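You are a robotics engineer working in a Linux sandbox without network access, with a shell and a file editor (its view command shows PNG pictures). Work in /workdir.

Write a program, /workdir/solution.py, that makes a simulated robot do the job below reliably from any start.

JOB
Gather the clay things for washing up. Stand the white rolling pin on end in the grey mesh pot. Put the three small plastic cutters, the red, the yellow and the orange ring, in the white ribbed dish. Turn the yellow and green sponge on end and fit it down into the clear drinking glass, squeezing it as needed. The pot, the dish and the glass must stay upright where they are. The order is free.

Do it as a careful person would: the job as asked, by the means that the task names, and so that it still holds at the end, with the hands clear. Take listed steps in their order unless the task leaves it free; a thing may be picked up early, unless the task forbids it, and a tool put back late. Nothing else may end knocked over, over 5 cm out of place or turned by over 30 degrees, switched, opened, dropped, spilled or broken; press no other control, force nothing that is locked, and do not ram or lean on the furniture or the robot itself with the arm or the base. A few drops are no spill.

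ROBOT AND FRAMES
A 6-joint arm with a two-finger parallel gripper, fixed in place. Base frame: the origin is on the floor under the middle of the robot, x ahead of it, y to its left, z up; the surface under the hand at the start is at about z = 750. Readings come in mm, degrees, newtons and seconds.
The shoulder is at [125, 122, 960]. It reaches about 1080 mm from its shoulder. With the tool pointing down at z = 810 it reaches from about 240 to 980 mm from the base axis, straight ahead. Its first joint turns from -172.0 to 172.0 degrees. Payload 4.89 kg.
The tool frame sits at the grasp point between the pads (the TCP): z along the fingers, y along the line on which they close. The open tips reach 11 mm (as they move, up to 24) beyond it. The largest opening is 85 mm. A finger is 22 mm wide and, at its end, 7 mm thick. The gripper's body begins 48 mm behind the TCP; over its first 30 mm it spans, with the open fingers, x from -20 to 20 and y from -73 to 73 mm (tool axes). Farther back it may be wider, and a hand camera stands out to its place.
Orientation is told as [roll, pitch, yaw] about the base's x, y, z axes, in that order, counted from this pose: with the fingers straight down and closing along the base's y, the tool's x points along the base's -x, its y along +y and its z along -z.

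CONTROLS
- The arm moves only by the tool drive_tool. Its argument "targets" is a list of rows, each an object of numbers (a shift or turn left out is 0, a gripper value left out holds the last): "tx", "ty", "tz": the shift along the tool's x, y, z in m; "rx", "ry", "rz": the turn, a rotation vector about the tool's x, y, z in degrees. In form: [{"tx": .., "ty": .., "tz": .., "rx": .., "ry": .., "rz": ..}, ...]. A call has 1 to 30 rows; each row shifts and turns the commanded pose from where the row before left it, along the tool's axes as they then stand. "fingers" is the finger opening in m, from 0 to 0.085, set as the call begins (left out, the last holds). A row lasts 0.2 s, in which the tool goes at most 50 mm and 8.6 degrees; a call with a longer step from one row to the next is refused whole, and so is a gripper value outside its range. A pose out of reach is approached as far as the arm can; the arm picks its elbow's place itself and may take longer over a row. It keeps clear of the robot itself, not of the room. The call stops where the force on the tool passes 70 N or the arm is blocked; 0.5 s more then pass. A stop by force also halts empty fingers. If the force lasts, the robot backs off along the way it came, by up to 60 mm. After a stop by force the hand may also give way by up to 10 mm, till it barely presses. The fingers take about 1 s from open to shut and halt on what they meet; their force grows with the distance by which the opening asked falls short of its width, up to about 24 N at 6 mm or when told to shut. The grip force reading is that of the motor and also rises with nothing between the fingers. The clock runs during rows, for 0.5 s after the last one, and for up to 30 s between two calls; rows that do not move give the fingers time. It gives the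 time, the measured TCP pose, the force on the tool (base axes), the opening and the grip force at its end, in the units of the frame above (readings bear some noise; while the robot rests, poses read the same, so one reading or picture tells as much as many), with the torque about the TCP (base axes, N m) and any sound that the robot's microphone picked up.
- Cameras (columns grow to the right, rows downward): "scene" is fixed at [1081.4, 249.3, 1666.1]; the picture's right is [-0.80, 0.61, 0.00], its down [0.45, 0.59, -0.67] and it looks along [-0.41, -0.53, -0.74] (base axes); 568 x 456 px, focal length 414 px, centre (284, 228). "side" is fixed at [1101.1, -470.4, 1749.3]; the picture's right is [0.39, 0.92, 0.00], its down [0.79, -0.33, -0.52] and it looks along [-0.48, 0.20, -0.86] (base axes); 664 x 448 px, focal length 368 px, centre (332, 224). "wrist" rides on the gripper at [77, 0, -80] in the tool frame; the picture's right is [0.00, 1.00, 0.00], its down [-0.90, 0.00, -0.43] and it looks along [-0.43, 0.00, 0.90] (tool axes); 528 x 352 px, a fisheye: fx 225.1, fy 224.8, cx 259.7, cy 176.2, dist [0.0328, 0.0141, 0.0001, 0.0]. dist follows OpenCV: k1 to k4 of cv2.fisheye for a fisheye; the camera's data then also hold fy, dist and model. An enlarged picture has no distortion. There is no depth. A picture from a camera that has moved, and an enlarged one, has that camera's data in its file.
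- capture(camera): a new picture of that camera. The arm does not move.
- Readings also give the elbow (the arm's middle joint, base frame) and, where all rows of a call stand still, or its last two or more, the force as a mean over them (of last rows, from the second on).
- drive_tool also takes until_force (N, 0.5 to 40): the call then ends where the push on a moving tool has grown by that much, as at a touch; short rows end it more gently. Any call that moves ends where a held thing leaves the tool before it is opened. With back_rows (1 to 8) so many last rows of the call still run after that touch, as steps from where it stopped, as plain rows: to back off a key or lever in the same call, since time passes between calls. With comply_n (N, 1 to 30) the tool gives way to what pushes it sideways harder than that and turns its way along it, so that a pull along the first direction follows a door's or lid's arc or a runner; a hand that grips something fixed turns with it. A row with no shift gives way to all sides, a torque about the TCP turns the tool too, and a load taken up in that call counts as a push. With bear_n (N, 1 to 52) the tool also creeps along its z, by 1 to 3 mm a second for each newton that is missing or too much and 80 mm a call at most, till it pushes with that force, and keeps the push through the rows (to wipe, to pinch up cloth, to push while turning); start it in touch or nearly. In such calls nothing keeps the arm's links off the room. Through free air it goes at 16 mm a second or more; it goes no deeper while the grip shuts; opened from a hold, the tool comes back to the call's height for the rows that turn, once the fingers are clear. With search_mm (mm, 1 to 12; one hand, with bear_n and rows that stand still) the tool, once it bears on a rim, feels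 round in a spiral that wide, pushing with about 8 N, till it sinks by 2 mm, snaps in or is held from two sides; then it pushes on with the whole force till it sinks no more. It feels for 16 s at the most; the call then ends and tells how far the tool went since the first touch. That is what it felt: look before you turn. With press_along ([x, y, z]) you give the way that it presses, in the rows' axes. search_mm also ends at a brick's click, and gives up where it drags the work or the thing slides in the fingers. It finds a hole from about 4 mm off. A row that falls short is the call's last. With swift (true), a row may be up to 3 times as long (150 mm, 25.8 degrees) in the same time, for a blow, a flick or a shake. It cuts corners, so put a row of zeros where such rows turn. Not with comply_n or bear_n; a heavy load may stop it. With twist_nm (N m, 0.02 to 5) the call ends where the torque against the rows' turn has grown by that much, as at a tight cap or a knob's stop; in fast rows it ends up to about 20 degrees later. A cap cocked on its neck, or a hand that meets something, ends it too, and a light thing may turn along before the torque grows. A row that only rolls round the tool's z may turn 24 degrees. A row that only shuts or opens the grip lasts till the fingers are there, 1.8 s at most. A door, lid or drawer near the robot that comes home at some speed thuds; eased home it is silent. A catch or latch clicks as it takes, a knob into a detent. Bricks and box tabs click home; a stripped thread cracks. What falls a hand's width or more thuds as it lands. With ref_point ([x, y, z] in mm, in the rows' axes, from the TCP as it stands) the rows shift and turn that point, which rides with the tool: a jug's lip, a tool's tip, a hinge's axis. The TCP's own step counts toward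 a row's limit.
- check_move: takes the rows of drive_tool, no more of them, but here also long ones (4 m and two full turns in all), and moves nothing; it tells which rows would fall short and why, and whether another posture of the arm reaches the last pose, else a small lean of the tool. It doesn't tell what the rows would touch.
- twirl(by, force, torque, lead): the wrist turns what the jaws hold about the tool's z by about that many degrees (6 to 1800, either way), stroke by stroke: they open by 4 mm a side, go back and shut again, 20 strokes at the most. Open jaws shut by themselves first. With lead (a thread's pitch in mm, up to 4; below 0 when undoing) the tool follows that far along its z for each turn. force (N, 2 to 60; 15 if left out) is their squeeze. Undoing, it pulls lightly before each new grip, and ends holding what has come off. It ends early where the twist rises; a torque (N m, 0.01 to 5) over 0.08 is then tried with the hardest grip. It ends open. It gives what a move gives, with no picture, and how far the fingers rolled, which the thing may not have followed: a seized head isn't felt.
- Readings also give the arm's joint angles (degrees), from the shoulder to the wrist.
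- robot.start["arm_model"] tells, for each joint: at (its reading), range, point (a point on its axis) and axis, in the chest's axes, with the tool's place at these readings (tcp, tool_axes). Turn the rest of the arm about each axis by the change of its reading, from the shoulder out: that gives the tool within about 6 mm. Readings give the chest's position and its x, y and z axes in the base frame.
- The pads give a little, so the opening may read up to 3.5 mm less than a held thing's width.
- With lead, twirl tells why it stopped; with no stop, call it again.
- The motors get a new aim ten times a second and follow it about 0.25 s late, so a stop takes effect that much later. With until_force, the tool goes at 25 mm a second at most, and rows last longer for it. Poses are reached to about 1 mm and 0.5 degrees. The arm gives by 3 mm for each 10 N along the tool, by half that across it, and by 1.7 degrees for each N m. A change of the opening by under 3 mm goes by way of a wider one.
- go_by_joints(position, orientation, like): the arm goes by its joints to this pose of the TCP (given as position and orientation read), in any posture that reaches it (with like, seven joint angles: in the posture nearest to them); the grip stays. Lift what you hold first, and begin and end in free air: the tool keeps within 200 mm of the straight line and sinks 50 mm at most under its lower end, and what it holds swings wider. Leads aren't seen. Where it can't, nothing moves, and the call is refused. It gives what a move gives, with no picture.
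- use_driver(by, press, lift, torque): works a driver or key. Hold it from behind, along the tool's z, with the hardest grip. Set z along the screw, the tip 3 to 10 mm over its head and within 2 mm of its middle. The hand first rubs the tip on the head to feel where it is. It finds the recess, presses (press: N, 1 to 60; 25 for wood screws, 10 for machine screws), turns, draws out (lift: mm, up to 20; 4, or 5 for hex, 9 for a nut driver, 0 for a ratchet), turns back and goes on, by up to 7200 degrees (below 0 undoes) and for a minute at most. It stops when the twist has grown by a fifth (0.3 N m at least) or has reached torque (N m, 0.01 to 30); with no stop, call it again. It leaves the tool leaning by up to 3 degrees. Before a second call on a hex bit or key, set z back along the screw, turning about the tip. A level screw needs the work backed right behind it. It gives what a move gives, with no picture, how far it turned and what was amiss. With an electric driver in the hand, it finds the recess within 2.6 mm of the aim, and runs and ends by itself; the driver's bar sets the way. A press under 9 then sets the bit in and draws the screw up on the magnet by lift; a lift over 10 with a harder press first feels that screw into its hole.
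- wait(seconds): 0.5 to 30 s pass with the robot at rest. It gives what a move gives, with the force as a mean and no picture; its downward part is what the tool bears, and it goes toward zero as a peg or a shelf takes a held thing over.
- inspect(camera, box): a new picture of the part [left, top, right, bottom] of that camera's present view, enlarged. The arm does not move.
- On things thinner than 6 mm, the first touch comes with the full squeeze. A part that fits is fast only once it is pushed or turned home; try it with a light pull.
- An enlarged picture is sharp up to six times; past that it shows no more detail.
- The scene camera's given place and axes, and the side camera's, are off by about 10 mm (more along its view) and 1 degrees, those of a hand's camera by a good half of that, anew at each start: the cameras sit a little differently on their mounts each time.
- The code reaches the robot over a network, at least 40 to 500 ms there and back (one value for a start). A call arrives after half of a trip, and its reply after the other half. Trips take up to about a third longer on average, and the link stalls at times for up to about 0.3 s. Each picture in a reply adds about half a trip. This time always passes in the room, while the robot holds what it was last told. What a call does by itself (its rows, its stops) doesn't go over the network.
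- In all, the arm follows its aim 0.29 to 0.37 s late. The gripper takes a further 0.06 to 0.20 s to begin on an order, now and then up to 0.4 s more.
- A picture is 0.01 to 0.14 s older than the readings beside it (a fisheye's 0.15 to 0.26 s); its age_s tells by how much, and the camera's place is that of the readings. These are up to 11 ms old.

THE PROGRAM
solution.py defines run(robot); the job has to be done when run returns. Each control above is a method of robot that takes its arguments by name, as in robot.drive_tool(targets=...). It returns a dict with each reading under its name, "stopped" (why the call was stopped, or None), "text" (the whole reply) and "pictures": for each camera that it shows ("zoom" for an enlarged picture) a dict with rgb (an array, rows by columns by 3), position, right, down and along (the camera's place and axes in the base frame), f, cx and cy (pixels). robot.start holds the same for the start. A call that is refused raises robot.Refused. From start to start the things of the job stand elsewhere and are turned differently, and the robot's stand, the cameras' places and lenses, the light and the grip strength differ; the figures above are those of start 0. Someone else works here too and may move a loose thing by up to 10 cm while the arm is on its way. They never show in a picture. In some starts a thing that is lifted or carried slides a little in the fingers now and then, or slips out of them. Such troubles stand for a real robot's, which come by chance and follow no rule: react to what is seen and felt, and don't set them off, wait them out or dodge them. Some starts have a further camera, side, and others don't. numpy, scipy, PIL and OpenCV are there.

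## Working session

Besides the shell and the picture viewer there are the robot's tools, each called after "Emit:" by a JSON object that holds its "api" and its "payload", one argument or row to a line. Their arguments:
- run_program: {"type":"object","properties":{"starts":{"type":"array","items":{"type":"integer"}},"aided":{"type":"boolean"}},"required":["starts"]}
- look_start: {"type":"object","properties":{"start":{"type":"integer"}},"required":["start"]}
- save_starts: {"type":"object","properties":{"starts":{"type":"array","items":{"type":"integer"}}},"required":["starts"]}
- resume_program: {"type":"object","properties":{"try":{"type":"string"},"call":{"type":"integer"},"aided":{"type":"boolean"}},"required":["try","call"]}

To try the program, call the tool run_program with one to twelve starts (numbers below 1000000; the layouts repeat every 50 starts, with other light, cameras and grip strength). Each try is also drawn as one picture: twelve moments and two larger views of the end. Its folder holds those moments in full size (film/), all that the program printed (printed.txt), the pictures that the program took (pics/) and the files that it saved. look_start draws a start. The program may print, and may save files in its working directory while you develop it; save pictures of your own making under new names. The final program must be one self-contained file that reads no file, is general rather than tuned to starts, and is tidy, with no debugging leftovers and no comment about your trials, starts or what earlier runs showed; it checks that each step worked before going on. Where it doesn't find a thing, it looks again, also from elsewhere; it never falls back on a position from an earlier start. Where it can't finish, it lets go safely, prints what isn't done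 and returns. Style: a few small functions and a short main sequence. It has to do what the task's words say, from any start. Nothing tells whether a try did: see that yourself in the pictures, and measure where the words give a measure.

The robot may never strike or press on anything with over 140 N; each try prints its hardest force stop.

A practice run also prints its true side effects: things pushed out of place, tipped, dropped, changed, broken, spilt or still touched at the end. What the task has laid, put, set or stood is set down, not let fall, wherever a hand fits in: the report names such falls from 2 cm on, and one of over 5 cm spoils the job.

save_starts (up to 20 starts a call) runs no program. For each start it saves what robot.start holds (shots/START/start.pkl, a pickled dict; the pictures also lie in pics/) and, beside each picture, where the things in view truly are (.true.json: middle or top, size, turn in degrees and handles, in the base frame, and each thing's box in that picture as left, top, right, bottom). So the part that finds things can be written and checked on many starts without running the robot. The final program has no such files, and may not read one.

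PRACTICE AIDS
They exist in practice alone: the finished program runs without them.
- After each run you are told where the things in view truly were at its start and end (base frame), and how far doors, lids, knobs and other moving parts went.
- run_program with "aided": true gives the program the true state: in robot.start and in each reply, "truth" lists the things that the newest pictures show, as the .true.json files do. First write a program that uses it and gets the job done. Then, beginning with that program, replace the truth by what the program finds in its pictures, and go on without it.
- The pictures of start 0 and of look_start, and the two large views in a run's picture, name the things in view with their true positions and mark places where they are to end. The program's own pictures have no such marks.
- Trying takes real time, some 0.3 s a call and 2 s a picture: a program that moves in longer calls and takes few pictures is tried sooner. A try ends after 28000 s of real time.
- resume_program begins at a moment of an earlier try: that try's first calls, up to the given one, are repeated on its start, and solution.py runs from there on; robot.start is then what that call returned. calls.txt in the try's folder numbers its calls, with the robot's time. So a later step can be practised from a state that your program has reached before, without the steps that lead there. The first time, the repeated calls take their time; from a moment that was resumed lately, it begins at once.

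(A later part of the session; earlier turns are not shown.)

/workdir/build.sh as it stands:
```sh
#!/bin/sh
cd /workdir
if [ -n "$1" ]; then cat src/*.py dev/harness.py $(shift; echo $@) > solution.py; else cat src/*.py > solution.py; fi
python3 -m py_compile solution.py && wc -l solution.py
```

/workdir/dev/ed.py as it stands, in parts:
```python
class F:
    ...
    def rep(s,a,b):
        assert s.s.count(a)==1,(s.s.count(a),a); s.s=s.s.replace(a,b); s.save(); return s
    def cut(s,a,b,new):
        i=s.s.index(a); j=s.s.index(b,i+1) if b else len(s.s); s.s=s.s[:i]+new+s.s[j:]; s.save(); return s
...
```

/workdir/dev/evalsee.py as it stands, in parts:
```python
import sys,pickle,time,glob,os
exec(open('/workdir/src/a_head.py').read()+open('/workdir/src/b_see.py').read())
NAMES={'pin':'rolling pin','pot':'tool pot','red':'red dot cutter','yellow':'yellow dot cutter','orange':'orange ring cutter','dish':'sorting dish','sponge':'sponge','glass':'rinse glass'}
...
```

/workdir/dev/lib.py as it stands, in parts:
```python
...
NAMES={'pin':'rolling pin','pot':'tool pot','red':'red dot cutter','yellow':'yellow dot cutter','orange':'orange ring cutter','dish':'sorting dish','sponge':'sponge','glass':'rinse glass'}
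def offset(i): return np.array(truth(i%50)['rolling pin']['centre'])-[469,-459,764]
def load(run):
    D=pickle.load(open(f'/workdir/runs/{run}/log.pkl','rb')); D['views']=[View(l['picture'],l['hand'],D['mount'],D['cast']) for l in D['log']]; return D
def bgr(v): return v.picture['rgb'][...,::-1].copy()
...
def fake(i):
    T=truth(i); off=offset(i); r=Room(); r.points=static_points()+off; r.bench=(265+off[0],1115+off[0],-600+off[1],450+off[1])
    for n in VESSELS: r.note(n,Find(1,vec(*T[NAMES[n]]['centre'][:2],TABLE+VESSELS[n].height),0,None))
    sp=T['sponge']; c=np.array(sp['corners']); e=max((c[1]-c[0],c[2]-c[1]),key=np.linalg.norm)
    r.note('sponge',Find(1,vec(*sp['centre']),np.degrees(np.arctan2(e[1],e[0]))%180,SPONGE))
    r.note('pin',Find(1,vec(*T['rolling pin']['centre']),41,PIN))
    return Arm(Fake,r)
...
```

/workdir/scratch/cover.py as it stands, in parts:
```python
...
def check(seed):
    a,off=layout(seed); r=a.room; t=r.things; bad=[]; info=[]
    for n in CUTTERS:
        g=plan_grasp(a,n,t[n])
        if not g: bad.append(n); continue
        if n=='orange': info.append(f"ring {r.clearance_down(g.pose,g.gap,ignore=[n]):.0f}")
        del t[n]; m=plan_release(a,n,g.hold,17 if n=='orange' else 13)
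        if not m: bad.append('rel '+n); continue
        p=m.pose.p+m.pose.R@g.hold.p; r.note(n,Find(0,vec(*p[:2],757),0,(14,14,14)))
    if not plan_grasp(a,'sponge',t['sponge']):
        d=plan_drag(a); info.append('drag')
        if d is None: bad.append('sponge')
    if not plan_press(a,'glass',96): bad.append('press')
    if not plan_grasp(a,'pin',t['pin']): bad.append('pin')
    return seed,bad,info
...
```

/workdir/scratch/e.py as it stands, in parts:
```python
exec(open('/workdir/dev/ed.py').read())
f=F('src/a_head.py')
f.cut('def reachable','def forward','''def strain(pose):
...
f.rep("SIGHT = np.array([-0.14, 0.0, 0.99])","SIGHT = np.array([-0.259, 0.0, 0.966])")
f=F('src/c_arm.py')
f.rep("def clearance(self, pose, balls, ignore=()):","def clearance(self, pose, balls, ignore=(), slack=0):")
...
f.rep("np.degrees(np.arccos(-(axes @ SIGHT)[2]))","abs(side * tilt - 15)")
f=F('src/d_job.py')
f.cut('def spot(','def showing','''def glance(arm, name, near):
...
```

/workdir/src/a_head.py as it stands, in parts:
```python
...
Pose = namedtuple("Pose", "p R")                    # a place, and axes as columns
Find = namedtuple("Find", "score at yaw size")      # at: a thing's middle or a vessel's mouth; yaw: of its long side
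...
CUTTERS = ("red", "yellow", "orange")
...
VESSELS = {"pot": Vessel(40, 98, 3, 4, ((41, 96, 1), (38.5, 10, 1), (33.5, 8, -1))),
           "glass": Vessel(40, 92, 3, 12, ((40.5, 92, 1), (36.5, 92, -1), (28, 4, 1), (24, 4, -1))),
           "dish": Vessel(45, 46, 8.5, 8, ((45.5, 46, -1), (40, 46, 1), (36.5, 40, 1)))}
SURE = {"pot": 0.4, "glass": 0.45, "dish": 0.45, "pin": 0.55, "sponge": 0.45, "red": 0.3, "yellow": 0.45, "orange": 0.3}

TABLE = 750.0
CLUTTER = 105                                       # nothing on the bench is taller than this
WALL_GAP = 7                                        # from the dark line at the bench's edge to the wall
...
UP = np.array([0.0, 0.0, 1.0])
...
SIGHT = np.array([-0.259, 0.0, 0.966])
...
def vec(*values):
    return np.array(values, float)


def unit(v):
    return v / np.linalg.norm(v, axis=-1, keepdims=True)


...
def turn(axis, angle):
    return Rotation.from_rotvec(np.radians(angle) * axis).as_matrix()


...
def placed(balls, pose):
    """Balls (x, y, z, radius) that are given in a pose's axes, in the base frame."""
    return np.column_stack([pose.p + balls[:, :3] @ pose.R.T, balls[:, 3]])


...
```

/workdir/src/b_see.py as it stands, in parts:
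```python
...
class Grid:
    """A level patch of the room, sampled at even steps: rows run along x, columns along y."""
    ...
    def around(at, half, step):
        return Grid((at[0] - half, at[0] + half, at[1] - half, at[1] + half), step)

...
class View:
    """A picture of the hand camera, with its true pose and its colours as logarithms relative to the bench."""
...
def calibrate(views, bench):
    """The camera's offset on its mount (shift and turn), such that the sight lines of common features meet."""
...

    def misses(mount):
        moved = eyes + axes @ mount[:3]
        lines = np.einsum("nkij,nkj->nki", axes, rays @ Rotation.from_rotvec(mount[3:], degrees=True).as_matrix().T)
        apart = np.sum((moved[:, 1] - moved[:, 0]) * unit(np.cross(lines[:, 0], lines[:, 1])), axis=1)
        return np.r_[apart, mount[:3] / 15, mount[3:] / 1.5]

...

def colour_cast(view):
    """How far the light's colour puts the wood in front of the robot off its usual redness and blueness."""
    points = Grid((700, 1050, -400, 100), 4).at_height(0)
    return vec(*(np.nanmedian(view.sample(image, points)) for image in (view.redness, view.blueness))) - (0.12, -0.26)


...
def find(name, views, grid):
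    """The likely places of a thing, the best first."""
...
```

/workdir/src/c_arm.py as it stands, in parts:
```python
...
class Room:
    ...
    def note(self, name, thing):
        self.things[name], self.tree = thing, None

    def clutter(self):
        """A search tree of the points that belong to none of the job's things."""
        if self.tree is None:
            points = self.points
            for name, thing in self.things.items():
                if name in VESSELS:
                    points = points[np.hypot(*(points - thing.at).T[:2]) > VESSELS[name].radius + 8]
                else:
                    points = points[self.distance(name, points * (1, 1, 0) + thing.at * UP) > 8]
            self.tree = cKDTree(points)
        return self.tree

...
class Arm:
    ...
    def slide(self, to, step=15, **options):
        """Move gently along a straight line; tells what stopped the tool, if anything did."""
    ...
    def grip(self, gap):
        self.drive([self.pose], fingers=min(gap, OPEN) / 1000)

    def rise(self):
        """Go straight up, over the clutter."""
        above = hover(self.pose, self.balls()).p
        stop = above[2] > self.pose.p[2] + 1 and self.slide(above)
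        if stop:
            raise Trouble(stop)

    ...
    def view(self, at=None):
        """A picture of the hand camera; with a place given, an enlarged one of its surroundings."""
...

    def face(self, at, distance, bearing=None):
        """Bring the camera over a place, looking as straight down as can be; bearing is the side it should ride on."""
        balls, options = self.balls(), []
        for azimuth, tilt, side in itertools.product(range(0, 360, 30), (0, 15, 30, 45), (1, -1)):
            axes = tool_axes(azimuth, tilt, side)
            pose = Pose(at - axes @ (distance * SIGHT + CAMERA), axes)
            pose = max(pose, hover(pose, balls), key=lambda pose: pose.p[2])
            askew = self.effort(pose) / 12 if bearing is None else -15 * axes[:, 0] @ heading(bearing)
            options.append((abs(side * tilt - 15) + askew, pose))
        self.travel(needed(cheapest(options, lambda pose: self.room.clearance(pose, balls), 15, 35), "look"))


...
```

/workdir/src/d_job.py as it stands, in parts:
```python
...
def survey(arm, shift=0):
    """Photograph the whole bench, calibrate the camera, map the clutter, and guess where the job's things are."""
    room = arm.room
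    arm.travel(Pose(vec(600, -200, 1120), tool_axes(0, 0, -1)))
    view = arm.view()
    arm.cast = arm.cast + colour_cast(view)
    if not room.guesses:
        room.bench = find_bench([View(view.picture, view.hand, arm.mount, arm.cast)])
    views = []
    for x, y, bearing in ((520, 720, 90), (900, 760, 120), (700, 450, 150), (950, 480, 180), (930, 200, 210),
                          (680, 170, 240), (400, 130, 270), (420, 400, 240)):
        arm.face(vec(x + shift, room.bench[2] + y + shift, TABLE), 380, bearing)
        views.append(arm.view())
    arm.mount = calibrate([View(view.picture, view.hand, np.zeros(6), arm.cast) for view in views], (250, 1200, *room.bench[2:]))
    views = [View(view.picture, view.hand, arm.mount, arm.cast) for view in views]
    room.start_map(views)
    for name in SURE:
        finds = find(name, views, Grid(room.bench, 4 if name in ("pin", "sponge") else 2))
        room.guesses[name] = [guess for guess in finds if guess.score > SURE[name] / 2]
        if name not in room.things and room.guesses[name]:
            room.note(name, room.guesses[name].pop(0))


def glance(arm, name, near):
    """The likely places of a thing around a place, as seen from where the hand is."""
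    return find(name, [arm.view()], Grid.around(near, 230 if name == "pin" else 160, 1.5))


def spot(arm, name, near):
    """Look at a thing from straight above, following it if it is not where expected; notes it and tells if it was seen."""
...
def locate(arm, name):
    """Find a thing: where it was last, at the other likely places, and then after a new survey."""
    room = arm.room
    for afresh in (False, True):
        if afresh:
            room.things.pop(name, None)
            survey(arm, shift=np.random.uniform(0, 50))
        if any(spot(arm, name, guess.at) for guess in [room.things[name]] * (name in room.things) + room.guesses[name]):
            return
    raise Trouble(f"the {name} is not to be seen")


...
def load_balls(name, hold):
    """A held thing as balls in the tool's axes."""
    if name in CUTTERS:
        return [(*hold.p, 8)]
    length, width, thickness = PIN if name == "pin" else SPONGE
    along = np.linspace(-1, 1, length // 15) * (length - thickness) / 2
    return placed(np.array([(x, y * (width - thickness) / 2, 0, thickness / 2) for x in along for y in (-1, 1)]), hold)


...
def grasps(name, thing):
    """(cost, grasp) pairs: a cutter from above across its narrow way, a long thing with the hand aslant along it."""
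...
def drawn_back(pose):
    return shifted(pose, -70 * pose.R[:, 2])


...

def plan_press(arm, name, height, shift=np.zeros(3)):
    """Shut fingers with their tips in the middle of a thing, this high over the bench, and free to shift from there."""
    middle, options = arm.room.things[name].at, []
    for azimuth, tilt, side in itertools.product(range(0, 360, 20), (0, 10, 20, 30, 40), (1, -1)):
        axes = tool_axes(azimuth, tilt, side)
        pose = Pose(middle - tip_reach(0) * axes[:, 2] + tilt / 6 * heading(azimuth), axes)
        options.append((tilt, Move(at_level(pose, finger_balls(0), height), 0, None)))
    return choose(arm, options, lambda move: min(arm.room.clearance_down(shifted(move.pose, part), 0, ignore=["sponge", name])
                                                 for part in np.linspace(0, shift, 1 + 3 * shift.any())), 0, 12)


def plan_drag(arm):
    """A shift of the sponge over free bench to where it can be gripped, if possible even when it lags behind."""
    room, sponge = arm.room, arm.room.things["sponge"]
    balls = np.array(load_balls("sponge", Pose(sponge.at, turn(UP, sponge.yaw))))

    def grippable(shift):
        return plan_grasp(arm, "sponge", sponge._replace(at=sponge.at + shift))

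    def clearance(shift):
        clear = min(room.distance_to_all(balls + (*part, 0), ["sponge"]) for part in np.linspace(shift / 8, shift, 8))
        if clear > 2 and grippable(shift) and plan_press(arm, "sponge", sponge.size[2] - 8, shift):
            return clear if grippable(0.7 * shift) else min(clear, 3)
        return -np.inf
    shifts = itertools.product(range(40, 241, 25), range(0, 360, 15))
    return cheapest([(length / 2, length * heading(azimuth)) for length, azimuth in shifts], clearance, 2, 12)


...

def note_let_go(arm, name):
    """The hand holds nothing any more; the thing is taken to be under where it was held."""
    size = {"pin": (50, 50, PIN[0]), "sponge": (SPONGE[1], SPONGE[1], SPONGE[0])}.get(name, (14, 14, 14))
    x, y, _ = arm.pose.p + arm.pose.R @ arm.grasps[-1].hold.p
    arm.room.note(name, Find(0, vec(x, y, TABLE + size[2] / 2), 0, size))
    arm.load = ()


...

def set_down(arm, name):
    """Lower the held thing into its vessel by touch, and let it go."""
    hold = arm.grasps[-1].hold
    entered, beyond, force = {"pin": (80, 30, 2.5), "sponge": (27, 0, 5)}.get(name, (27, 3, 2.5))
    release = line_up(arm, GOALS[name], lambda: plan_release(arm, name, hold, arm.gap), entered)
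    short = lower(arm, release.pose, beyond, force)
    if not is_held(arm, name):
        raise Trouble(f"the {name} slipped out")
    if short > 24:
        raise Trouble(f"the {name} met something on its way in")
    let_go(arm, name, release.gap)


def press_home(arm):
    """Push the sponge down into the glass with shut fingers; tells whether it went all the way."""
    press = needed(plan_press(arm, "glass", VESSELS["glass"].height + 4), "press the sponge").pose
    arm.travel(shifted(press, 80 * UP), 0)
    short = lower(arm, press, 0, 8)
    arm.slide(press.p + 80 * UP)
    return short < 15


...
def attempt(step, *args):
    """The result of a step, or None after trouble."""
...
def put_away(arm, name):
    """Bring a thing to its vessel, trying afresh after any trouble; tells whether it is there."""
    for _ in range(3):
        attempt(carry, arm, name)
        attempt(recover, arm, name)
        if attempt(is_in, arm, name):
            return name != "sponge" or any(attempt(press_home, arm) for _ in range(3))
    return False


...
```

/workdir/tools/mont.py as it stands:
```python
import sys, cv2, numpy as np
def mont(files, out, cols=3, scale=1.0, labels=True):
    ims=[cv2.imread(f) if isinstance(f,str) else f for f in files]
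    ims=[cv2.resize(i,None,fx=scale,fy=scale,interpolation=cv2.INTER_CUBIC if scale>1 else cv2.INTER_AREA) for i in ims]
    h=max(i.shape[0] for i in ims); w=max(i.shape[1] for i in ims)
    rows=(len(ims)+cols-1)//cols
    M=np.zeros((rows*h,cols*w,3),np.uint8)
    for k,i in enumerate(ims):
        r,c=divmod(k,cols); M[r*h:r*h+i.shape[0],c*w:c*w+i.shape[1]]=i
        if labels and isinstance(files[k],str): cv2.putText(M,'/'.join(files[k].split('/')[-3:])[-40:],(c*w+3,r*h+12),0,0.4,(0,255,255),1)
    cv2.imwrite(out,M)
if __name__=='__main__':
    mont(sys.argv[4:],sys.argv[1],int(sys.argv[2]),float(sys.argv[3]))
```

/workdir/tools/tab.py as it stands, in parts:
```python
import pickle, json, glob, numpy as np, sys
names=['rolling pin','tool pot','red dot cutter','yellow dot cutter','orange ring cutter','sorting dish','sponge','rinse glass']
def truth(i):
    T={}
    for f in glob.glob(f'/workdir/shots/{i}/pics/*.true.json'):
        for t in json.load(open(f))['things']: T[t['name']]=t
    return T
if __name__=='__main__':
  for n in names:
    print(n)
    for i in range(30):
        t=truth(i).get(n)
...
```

```bash
cd /workdir && cat > scratch/s1.py <<'E'
exec(open('/workdir/dev/lib.py').read())
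for run in sys.argv[1:]:
    D=load(run); V=D['views'][1:9]; T=D['log'][8]['truth']
    print(run,np.round(D['mount'],1),'tilts',[round(np.degrees(np.arccos(-l['tool'][1][2,2]))*np.sign(l['tool'][1][2,0]*-1 or 1)) for l in D['log'][1:9]],'eye z',[round(v.eye[2]) for v in V])
    g=Grid(D['bench'],2)
    for n in VESSELS:
        f=find(n,V,g); t=np.array(T[NAMES[n]]['centre'][:2]) if NAMES[n] in T else None
        print('   ',n,[(round(x.score,2),np.round(x.at[:2]-t).tolist()) for x in f])
E
timeout 500 python3 scratch/s1.py 019_start15 019_start12 019_start28 020_start28 020_start23 020_start4 020_start25
```

```text
019_start15 [5.8 0.8 4.2 0.8 0.1 0.1] tilts [-15, -15, -15, 15, -15, -15, -15, -15] eye z [1122, 1122, 1124, 1097, 1123, 1124, 1122, 1124]
    pot [(np.float32(0.41), [0.0, -1.0]), (np.float32(0.26), [514.0, 277.0]), (np.float32(0.23), [666.0, 409.0])]
    glass [(np.float32(0.46), [-1.0, 0.0]), (np.float32(0.15), [-503.0, -108.0]), (np.float32(0.13), [-413.0, 218.0])]
    dish [(np.float32(0.55), [-1.0, 0.0]), (np.float32(0.21), [-217.0, 6.0]), (np.float32(0.16), [-335.0, 616.0])]
019_start12 [  4.7   1.7 -10.    0.5  -0.3   0.2] tilts [-15, -15, -15, 15, -15, -15, -15, -15] eye z [1137, 1136, 1136, 1108, 1137, 1138, 1137, 1137]
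    pot [(np.float32(0.33), [1.0, 1.0]), (np.float32(0.25), [415.0, 455.0]), (np.float32(0.21), [681.0, 453.0])]
    glass [(np.float32(0.39), [0.0, 1.0]), (np.float32(0.13), [-350.0, 407.0]), (np.float32(0.13), [-350.0, -27.0])]
    dish [(np.float32(0.53), [1.0, 3.0]), (np.float32(0.22), [-205.0, -211.0]), (np.float32(0.17), [29.0, 131.0])]
019_start28 [ 0.9 -4.4 -3.8  0.   0.3  0. ] tilts [-15, -15, -15, 15, -15, -15, -15, -15] eye z [1130, 1129, 1132, 1100, 1130, 1130, 1129, 1130]
    pot [(np.float32(0.31), [-1.0, 1.0]), (np.float32(0.21), [677.0, 483.0]), (np.float32(0.18), [313.0, 649.0])]
    glass [(np.float32(0.52), [-1.0, -1.0]), (np.float32(0.14), [-301.0, -247.0]), (np.float32(0.12), [-123.0, -671.0])]
    dish [(np.float32(0.57), [-2.0, 1.0]), (np.float32(0.24), [-204.0, -229.0]), (np.float32(0.21), [10.0, 319.0])]
020_start28 [ 0.9 -5.3 -0.4 -0.   0.3  0. ] tilts [-15, -15, -15, -15, -15, -15, -15, -15] eye z [1130, 1128, 1131, 1129, 1129, 1129, 1129, 1129]
    pot [(np.float32(0.27), [-1.0, 0.0]), (np.float32(0.15), [555.0, 476.0]), (np.float32(0.14), [677.0, 480.0])]
    glass [(np.float32(0.21), [1.0, 0.0]), (np.float32(0.15), [-227.0, -224.0]), (np.float32(0.14), [-301.0, -248.0])]
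    dish [(np.float32(0.47), [-2.0, 0.0]), (np.float32(0.21), [-204.0, -228.0]), (np.float32(0.17), [228.0, 464.0])]
020_start23 [ 0.5 -8.2  1.8  0.2  0.2  0.1] tilts [-15, -15, -15, -15, -15, -15, -15, -15] eye z [1126, 1126, 1126, 1126, 1127, 1127, 1127, 1126]
    pot [(np.float32(0.17), [550.0, 356.0]), (np.float32(0.15), [2.0, 0.0]), (np.float32(0.12), [478.0, 666.0])]
    glass [(np.float32(0.14), [-7.0, -1.0]), (np.float32(0.13), [-293.0, 493.0]), (np.float32(0.13), [-293.0, 541.0])]
    dish [(np.float32(0.26), [-2.0, 3.0]), (np.float32(0.19), [-200.0, -63.0]), (np.float32(0.16), [-598.0, -227.0])]
020_start4 [-0.7  4.4  8.9 -0.4  0.7  0.3] tilts [-15, -15, -15, -15, -30, -15, -15, -15] eye z [1122, 1122, 1122, 1122, 1109, 1123, 1122, 1122]
    pot [(np.float32(0.34), [0.0, -1.0]), (np.float32(0.17), [576.0, 429.0]), (np.float32(0.15), [482.0, 723.0])]
    glass [(np.float32(0.38), [-1.0, -1.0]), (np.float32(0.14), [-607.0, -5.0]), (np.float32(0.14), [-563.0, -51.0])]
    dish [(np.float32(0.53), [-2.0, 0.0]), (np.float32(0.19), [-310.0, 14.0]), (np.float32(0.16), [-374.0, 686.0])]
020_start25 [ 1.9  3.8  3.7  0.  -0.3 -0.1] tilts [-15, -15, -15, -15, -15, -15, -15, -15] eye z [1127, 1127, 1127, 1127, 1127, 1128, 1127, 1127]
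    pot [(np.float32(0.38), [-1.0, -2.0]), (np.float32(0.25), [571.0, 512.0]), (np.float32(0.2), [667.0, 408.0])]
    glass [(np.float32(0.53), [1.0, 0.0]), (np.float32(0.14), [-521.0, 302.0]), (np.float32(0.13), [-339.0, 344.0])]
    dish [(np.float32(0.56), [-1.0, 1.0]), (np.float32(0.25), [-213.0, -39.0]), (np.float32(0.17), [225.0, 643.0])]
```

```bash
cd /workdir && grep -h "glance pot\|spot " runs/020_start4/log.txt runs/020_start25/log.txt | cut -c1-190 | head -50; grep -h "glance pot" runs/019*/log.txt | cut -c1-160 | head -24; cat > scratch/s2.py <<'E'
exec(open('/workdir/dev/lib.py').read())
ims=[]
for run in ('020_start28','020_start4','020_start25','019_start28'):
    D=load(run); ims.append(bgr(D['views'][9]))
cv2.imwrite('/workdir/scratch/o.png',np.vstack([np.hstack(ims[:2]),np.hstack(ims[2:])]))
E
python3 scratch/s2.py
```

```text
  >> glance pot = [Find(0.49 [ 359.  -560.5  848. ] y0 None) Find(0.32 [ 264.5 -406.   848. ] y0 None) Find(0.25 [ 486.5 -607.   848. ] y0 None)] 
  >> spot pot = True Find(0.49 [ 359.  -560.5  848. ] y0 None)
  >> spot glass = True Find(0.63 [ 942.5 -130.5  842. ] y0 None)
  >> spot dish = True Find(0.76 [1028.  -354.5  796. ] y0 None)
  >> spot red = True Find(0.72 [ 522.9 -343.1  757. ] y90 [18. 14. 13.])
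  >> spot dish = True Find(0.78 [1027.  -355.5  796. ] y0 None)
  >> spot yellow = True Find(0.97 [ 529.4 -365.9  757. ] y160 [15.8 14.5 13. ])
  >> spot dish = True Find(0.79 [1027.5 -355.   796. ] y0 None)
  >> spot orange = True Find(0.86 [ 480.5 -357.8  757. ] y0 [18. 18. 13.])
  >> spot orange = True Find(0.77 [ 455.8 -425.9  757. ] y0 [18. 18. 13.])
  >> spot dish = True Find(0.76 [1028. -356.  796.] y0 None)
  >> spot sponge = True Find(0.90 [736.5  97.5 766. ] y119 [90 60 32])
  >> spot glass = False Find(0.63 [ 942.5 -130.5  842. ] y0 None)
  >> spot pin = True Find(0.83 [ 519.5 -509.   764. ] y40 [225  28  28])
  >> glance pot = [Find(0.45 [ 359.5 -563.   848. ] y0 None) Find(0.26 [ 401.5 -623.   848. ] y0 None) Find(0.23 [ 467.5 -608.   848. ] y0 None)] 
  >> glance pot = [Find(0.51 [ 359.5 -560.   848. ] y0 None) Find(0.27 [ 308.5 -513.5  848. ] y0 None) Find(0.24 [ 415. -647.  848.] y0 None)] 
  >> glance pot = [Find(0.34 [ 358.  -561.5  848. ] y0 None) Find(0.22 [ 422.5 -419.   848. ] y0 None) Find(0.22 [ 508. -605.  848.] y0 None)] 
  >> spot pot = False Find(0.49 [ 359.  -560.5  848. ] y0 None)
  >> spot sponge = True Find(0.67 [ 939.7 -145.6  766. ] y4 [90 60 32])
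  >> spot glass = False Find(0.63 [ 942.5 -130.5  842. ] y0 None)
  >> glance pot = [Find(0.61 [ 429.5 -460.   848. ] y0 None) Find(0.24 [ 314. -331.  848.] y0 None) Find(0.23 [ 588.5 -556.   848. ] y0 None)] 
  >> spot pot = True Find(0.61 [ 429.5 -460.   848. ] y0 None)
  >> spot glass = True Find(0.74 [1004.    54.5  842. ] y0 None)
  >> spot dish = True Find(0.81 [ 983.5 -251.   796. ] y0 None)
  >> spot red = True Find(0.67 [ 573.4 -292.1  757. ] y90 [18.  14.5 13. ])
  >> spot dish = True Find(0.80 [ 984.  -250.5  796. ] y0 None)
  >> spot yellow = True Find(0.97 [ 579.7 -314.7  757. ] y160 [16.  14.7 13. ])
  >> spot dish = True Find(0.80 [ 983.  -251.5  796. ] y0 None)
  >> spot orange = True Find(0.83 [ 381.2 -294.2  757. ] y90 [18.5 18.  13. ])
  >> spot dish = True Find(0.81 [ 983.5 -251.   796. ] y0 None)
  >> spot sponge = True Find(0.86 [1012.   208.5  766. ] y25 [90 60 32])
  >> spot glass = False Find(0.74 [1004.    54.5  842. ] y0 None)
  >> spot pin = True Find(0.83 [ 570.  -457.5  764. ] y40 [225  28  28])
  >> glance pot = [Find(0.57 [ 430.  -459.5  848. ] y0 None) Find(0.26 [ 487. -506.  848.] y0 None) Find(0.21 [ 398.5 -495.5  848. ] y0 None)] 
  >> glance pot = [Find(0.52 [ 428.5 -459.5  848. ] y0 None) Find(0.27 [ 541. -473.  848.] y0 None) Find(0.25 [ 478.  -483.5  848. ] y0 None)] 
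  >> glance pot = [Find(0.43 [ 430. -461.  848.] y0 None) Find(0.23 [ 568. -500.  848.] y0 None) Find(0.23 [ 568. -554.  848.] y0 None)] 
  >> spot pot = True Find(0.43 [ 430. -461.  848.] y0 None)
  >> spot sponge = True Find(0.64 [1010.4   47.4  766. ] y38 [90 60 32])
  >> spot glass = True Find(0.48 [1003.    53.5  842. ] y0 None)
```

View /workdir/scratch/o.png

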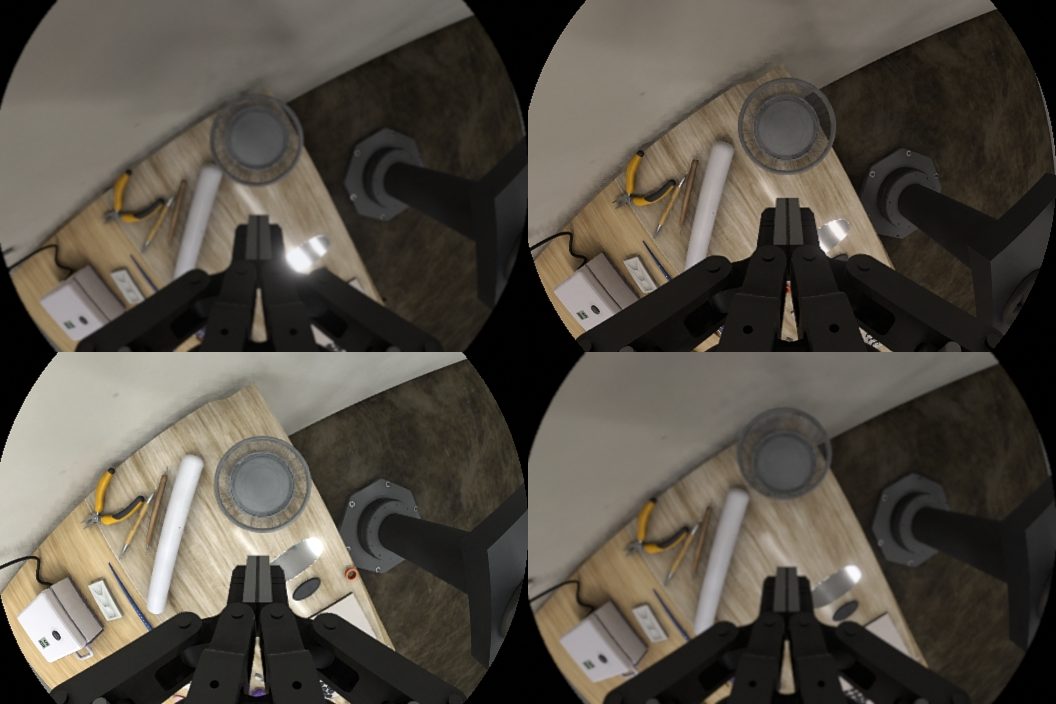

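```bash
cd /workdir && python3 - <<'E'
exec(open('dev/ed.py').read())
F('src/a_head.py').rep('SURE = {"pot": 0.4,','SURE = {"pot": 0.33,')
F('src/b_see.py').cut('    def misses(mount):','def colour_cast','''    def misses(mount, tolerance):
        moved = eyes + axes @ mount[:3]
        lines = np.einsum("nkij,nkj->nki", axes, rays @ Rotation.from_rotvec(mount[3:], degrees=True).as_matrix().T)
        apart = np.sum((moved[:, 1] - moved[:, 0]) * unit(np.cross(lines[:, 0], lines[:, 1])), axis=1)
        return np.r_[np.sign(apart) * np.sqrt(np.log1p((apart / tolerance) ** 2)), mount[:3] / 7, mount[3:] / 0.7]

    mount = np.zeros(6)
    for tolerance in (8, 2, 0.5):
        mount = least_squares(misses, mount, args=[tolerance]).x
    return mount


''')
f=F('src/c_arm.py')
f.rep('''    def face(self, at, distance, bearing=None):
        """Bring the camera over a place, looking as straight down as can be; bearing is the side it should ride on."""''','''    def face(self, at, distance, bearing=None, slant=0):
        """Aim the camera at a place, slanted this much from straight down if it can be; bearing is the side it rides on."""''')
f.rep('abs(side * tilt - 15) + askew','abs(side * tilt - 15 + slant) + askew')
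f.rep('''    def clutter(self):''','''    def on_bench(self, at):
        return self.bench[0] < at[0] < self.bench[1] and at[1] > self.bench[2]

    def clutter(self):''')
f=F('src/d_job.py')
f.rep('''    for x, y, bearing in ((520, 720, 90), (900, 760, 120), (700, 450, 150), (950, 480, 180), (930, 200, 210),
                          (680, 170, 240), (400, 130, 270), (420, 400, 240)):
        arm.face(vec(x + shift, room.bench[2] + y + shift, TABLE), 380, bearing)
''','''    for x, y, bearing, slant in SURVEY:
        arm.face(vec(x + shift, room.bench[2] + y + shift, TABLE), 380, bearing, slant)
''')
f.rep('''    return find(name, [arm.view()], Grid.around(near, 230 if name == "pin" else 160, 1.5))''','''    finds = find(name, [arm.view()], Grid.around(near, 230 if name == "pin" else 160, 1.5))
    return [thing for thing in finds if arm.room.on_bench(thing.at)]''')
f.rep('''        if any(spot(arm, name, guess.at) for guess in [room.things[name]] * (name in room.things) + room.guesses[name]):''','''        if any(spot(arm, name, guess.at) for guess in [room.things.get(name), *room.guesses[name]] if guess):''')
f.cut('def note_let_go','def set_down','''def note_let_go(arm, name, height):
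    """The hand holds nothing any more; the thing is taken to be under where it was held, and to be this tall."""
    x, y, _ = arm.pose.p + arm.pose.R @ arm.grasps[-1].hold.p
    width = 14 if name in CUTTERS else 60
    arm.room.note(name, Find(0, vec(x, y, TABLE + height / 2), 0, (width, width, height)))
    arm.load = ()


def let_go(arm, name, gap):
    """Open the fingers, draw them back from a long thing along their length, and rise."""
    arm.grip(gap)
    note_let_go(arm, name, np.max(placed(arm.load, arm.pose)[:, 2:].sum(axis=1)) - TABLE)
    if name not in CUTTERS:
        arm.slide(drawn_back(arm.pose).p)
    arm.rise()


''')
f.rep('        return [(*hold.p, 8)]','        return np.array([(*hold.p, 8)])')
f.rep('    balls = np.array(load_balls("sponge", Pose(sponge.at, turn(UP, sponge.yaw))))','    balls = load_balls("sponge", Pose(sponge.at, turn(UP, sponge.yaw)))')
f.rep('        note_let_go(arm, name)\n','        note_let_go(arm, name, 30)\n')
f.rep('plan_press(arm, "glass", VESSELS["glass"].height + 4)','plan_press(arm, "glass", VESSELS["glass"].height + 4, 80 * UP)')
f.rep('def plan_press(arm, name, height, shift=np.zeros(3)):','def plan_press(arm, name, height, shift):')
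f.rep('np.linspace(0, shift, 1 + 3 * shift.any())','np.linspace(0, shift, 4)')
f.rep('''            return name != "sponge" or any(attempt(press_home, arm) for _ in range(3))
''','''            if name == "sponge" and not any(attempt(press_home, arm) for _ in range(3)):
                print("not done: the sponge is not all the way down in the glass")
            return True
''')
F('src/a_head.py').rep('''
TABLE = 750.0''','''# x, distance from the wall, bearing and slant of each survey view; the calibration needs slants that differ
SURVEY = ((520, 720, 90, 0), (900, 760, 120, 30), (700, 450, 150, 0), (950, 480, 180, 30),
          (930, 200, 210, 0), (680, 170, 240, 0), (400, 130, 270, 0), (480, 400, 240, 30))

TABLE = 750.0''')
E
sed -i "s/plan_press(a,'glass',96)/plan_press(a,'glass',96,80*UP)/" scratch/cover.py
cat > scratch/s3.py <<'E'
exec(open('/workdir/dev/lib.py').read())
for run in sys.argv[1:]:
    D=load(run); V=[View(l['picture'],l['hand'],np.zeros(6),D['cast']) for l in D['log'][1:9]]
    off=offset(int(run.split('start')[1])); t=time.time()
    print(run,np.round(D['mount'],1),np.round(calibrate(V,(250,1200,-600+off[1],450+off[1])),1),round(time.time()-t,1))
E
timeout 500 python3 scratch/s3.py 019_start15 019_start12 019_start28 020_start12 020_start9 020_start23 015_start5
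cat > scratch/s4.py <<'E'
exec(open('/workdir/dev/lib.py').read())
for i in (0,3,4,5,9,12,15,28,21):
    a=fake(i); r=a.room; r.things={}; r.points=np.zeros((0,3)); r.tree=None; out=[]
    def drive(path,**o): a.pose=path[-1]; out.append(len(path))
    a.drive=drive; a.now=dict(a.now,finger_gap=0); res=[]
    for x,y,b,s in SURVEY:
        a.face(vec(x,r.bench[2]+y,TABLE),380,b,s); res.append(round(np.degrees(np.arccos(-(a.pose.R@SIGHT)[2]))))
    print(i,offset(i),res,out)
E
timeout 300 python3 scratch/s4.py
```

```text
019_start15 [5.8 0.8 4.2 0.8 0.1 0.1] [6.  0.7 4.8 0.8 0.1 0.1] 1.9
019_start12 [  4.7   1.7 -10.    0.5  -0.3   0.2] [ 4.8  1.6 -9.7  0.5 -0.3  0.2] 1.2
019_start28 [ 0.9 -4.4 -3.8  0.   0.3  0. ] [ 0.9 -3.8 -4.7  0.1  0.3  0.1] 1.2
020_start12 [  6.2 -29.1 155.    0.5  -0.4   0.2] [ 6.1 -1.2  2.7  0.4 -0.4  0.2] 1.2
020_start9 [  1.1 -26.  155.3  -0.5  -0.4  -0.2] [ 1.4  1.7  3.6 -0.5 -0.4 -0.1] 1.3
020_start23 [ 0.5 -8.2  1.8  0.2  0.2  0.1] [ 0.6 -8.   0.9  0.2  0.2  0.1] 1.4
015_start5 [ 0.4  1.9 20.8  0.4 -0.3 -0.4] [ 0.4  2.1 20.7  0.4 -0.3 -0.4] 1.4/workdir/scratch/s4.py:7: RuntimeWarning: invalid value encountered in arccos
  a.face(vec(x,r.bench[2]+y,TABLE),380,b,s); res.append(round(np.degrees(np.arccos(-(a.pose.R@SIGHT)[2]))))
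Traceback (most recent call last):
  File "/workdir/scratch/s4.py", line 7, in <module>
    a.face(vec(x,r.bench[2]+y,TABLE),380,b,s); res.append(round(np.degrees(np.arccos(-(a.pose.R@SIGHT)[2]))))
                                                          ~~~~~^^^^^^^^^^^^^^^^^^^^^^^^^^^^^^^^^^^^^^^^^^^^^
ValueError: cannot convert float NaN to integer
```

```bash
cd /workdir && sed -i 's/np.arccos(-(a.pose.R@SIGHT)\[2\])/np.arccos(min(1,-(a.pose.R@SIGHT)[2]))/' scratch/s4.py && timeout 300 python3 scratch/s4.py; ./build.sh dev
```

```text
0 [0. 0. 0.] [0, 30, 0, 30, 0, 0, 0, 30] [19, 15, 16, 10, 26, 13, 12, 10]
3 [100.  50.   0.] [0, 30, 0, 30, 0, 0, 0, 30] [19, 15, 16, 10, 26, 13, 12, 10]
4 [ 50. -50.   0.] [0, 30, 0, 30, 15, 0, 0, 30] [19, 15, 16, 10, 26, 14, 12, 10]
5 [   0. -200.    0.] [0, 30, 0, 30, 15, 0, 0, 30] [19, 15, 16, 10, 26, 14, 12, 10]
9 [100.  50.   0.] [0, 30, 0, 30, 0, 0, 0, 30] [19, 15, 16, 10, 26, 13, 12, 10]
12 [150.   0.   0.] [0, 30, 0, 30, 0, 0, 0, 30] [19, 15, 16, 10, 26, 13, 12, 10]
15 [150. -50.   0.] [0, 30, 0, 30, 15, 0, 0, 30] [19, 15, 16, 10, 26, 14, 12, 10]
28 [150.  50.   0.] [0, 30, 0, 30, 0, 0, 0, 30] [19, 15, 16, 10, 26, 13, 12, 10]
21 [150. -50.   0.] [0, 30, 0, 30, 15, 0, 0, 30] [19, 15, 16, 10, 26, 14, 12, 10]
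1026 solution.py
```

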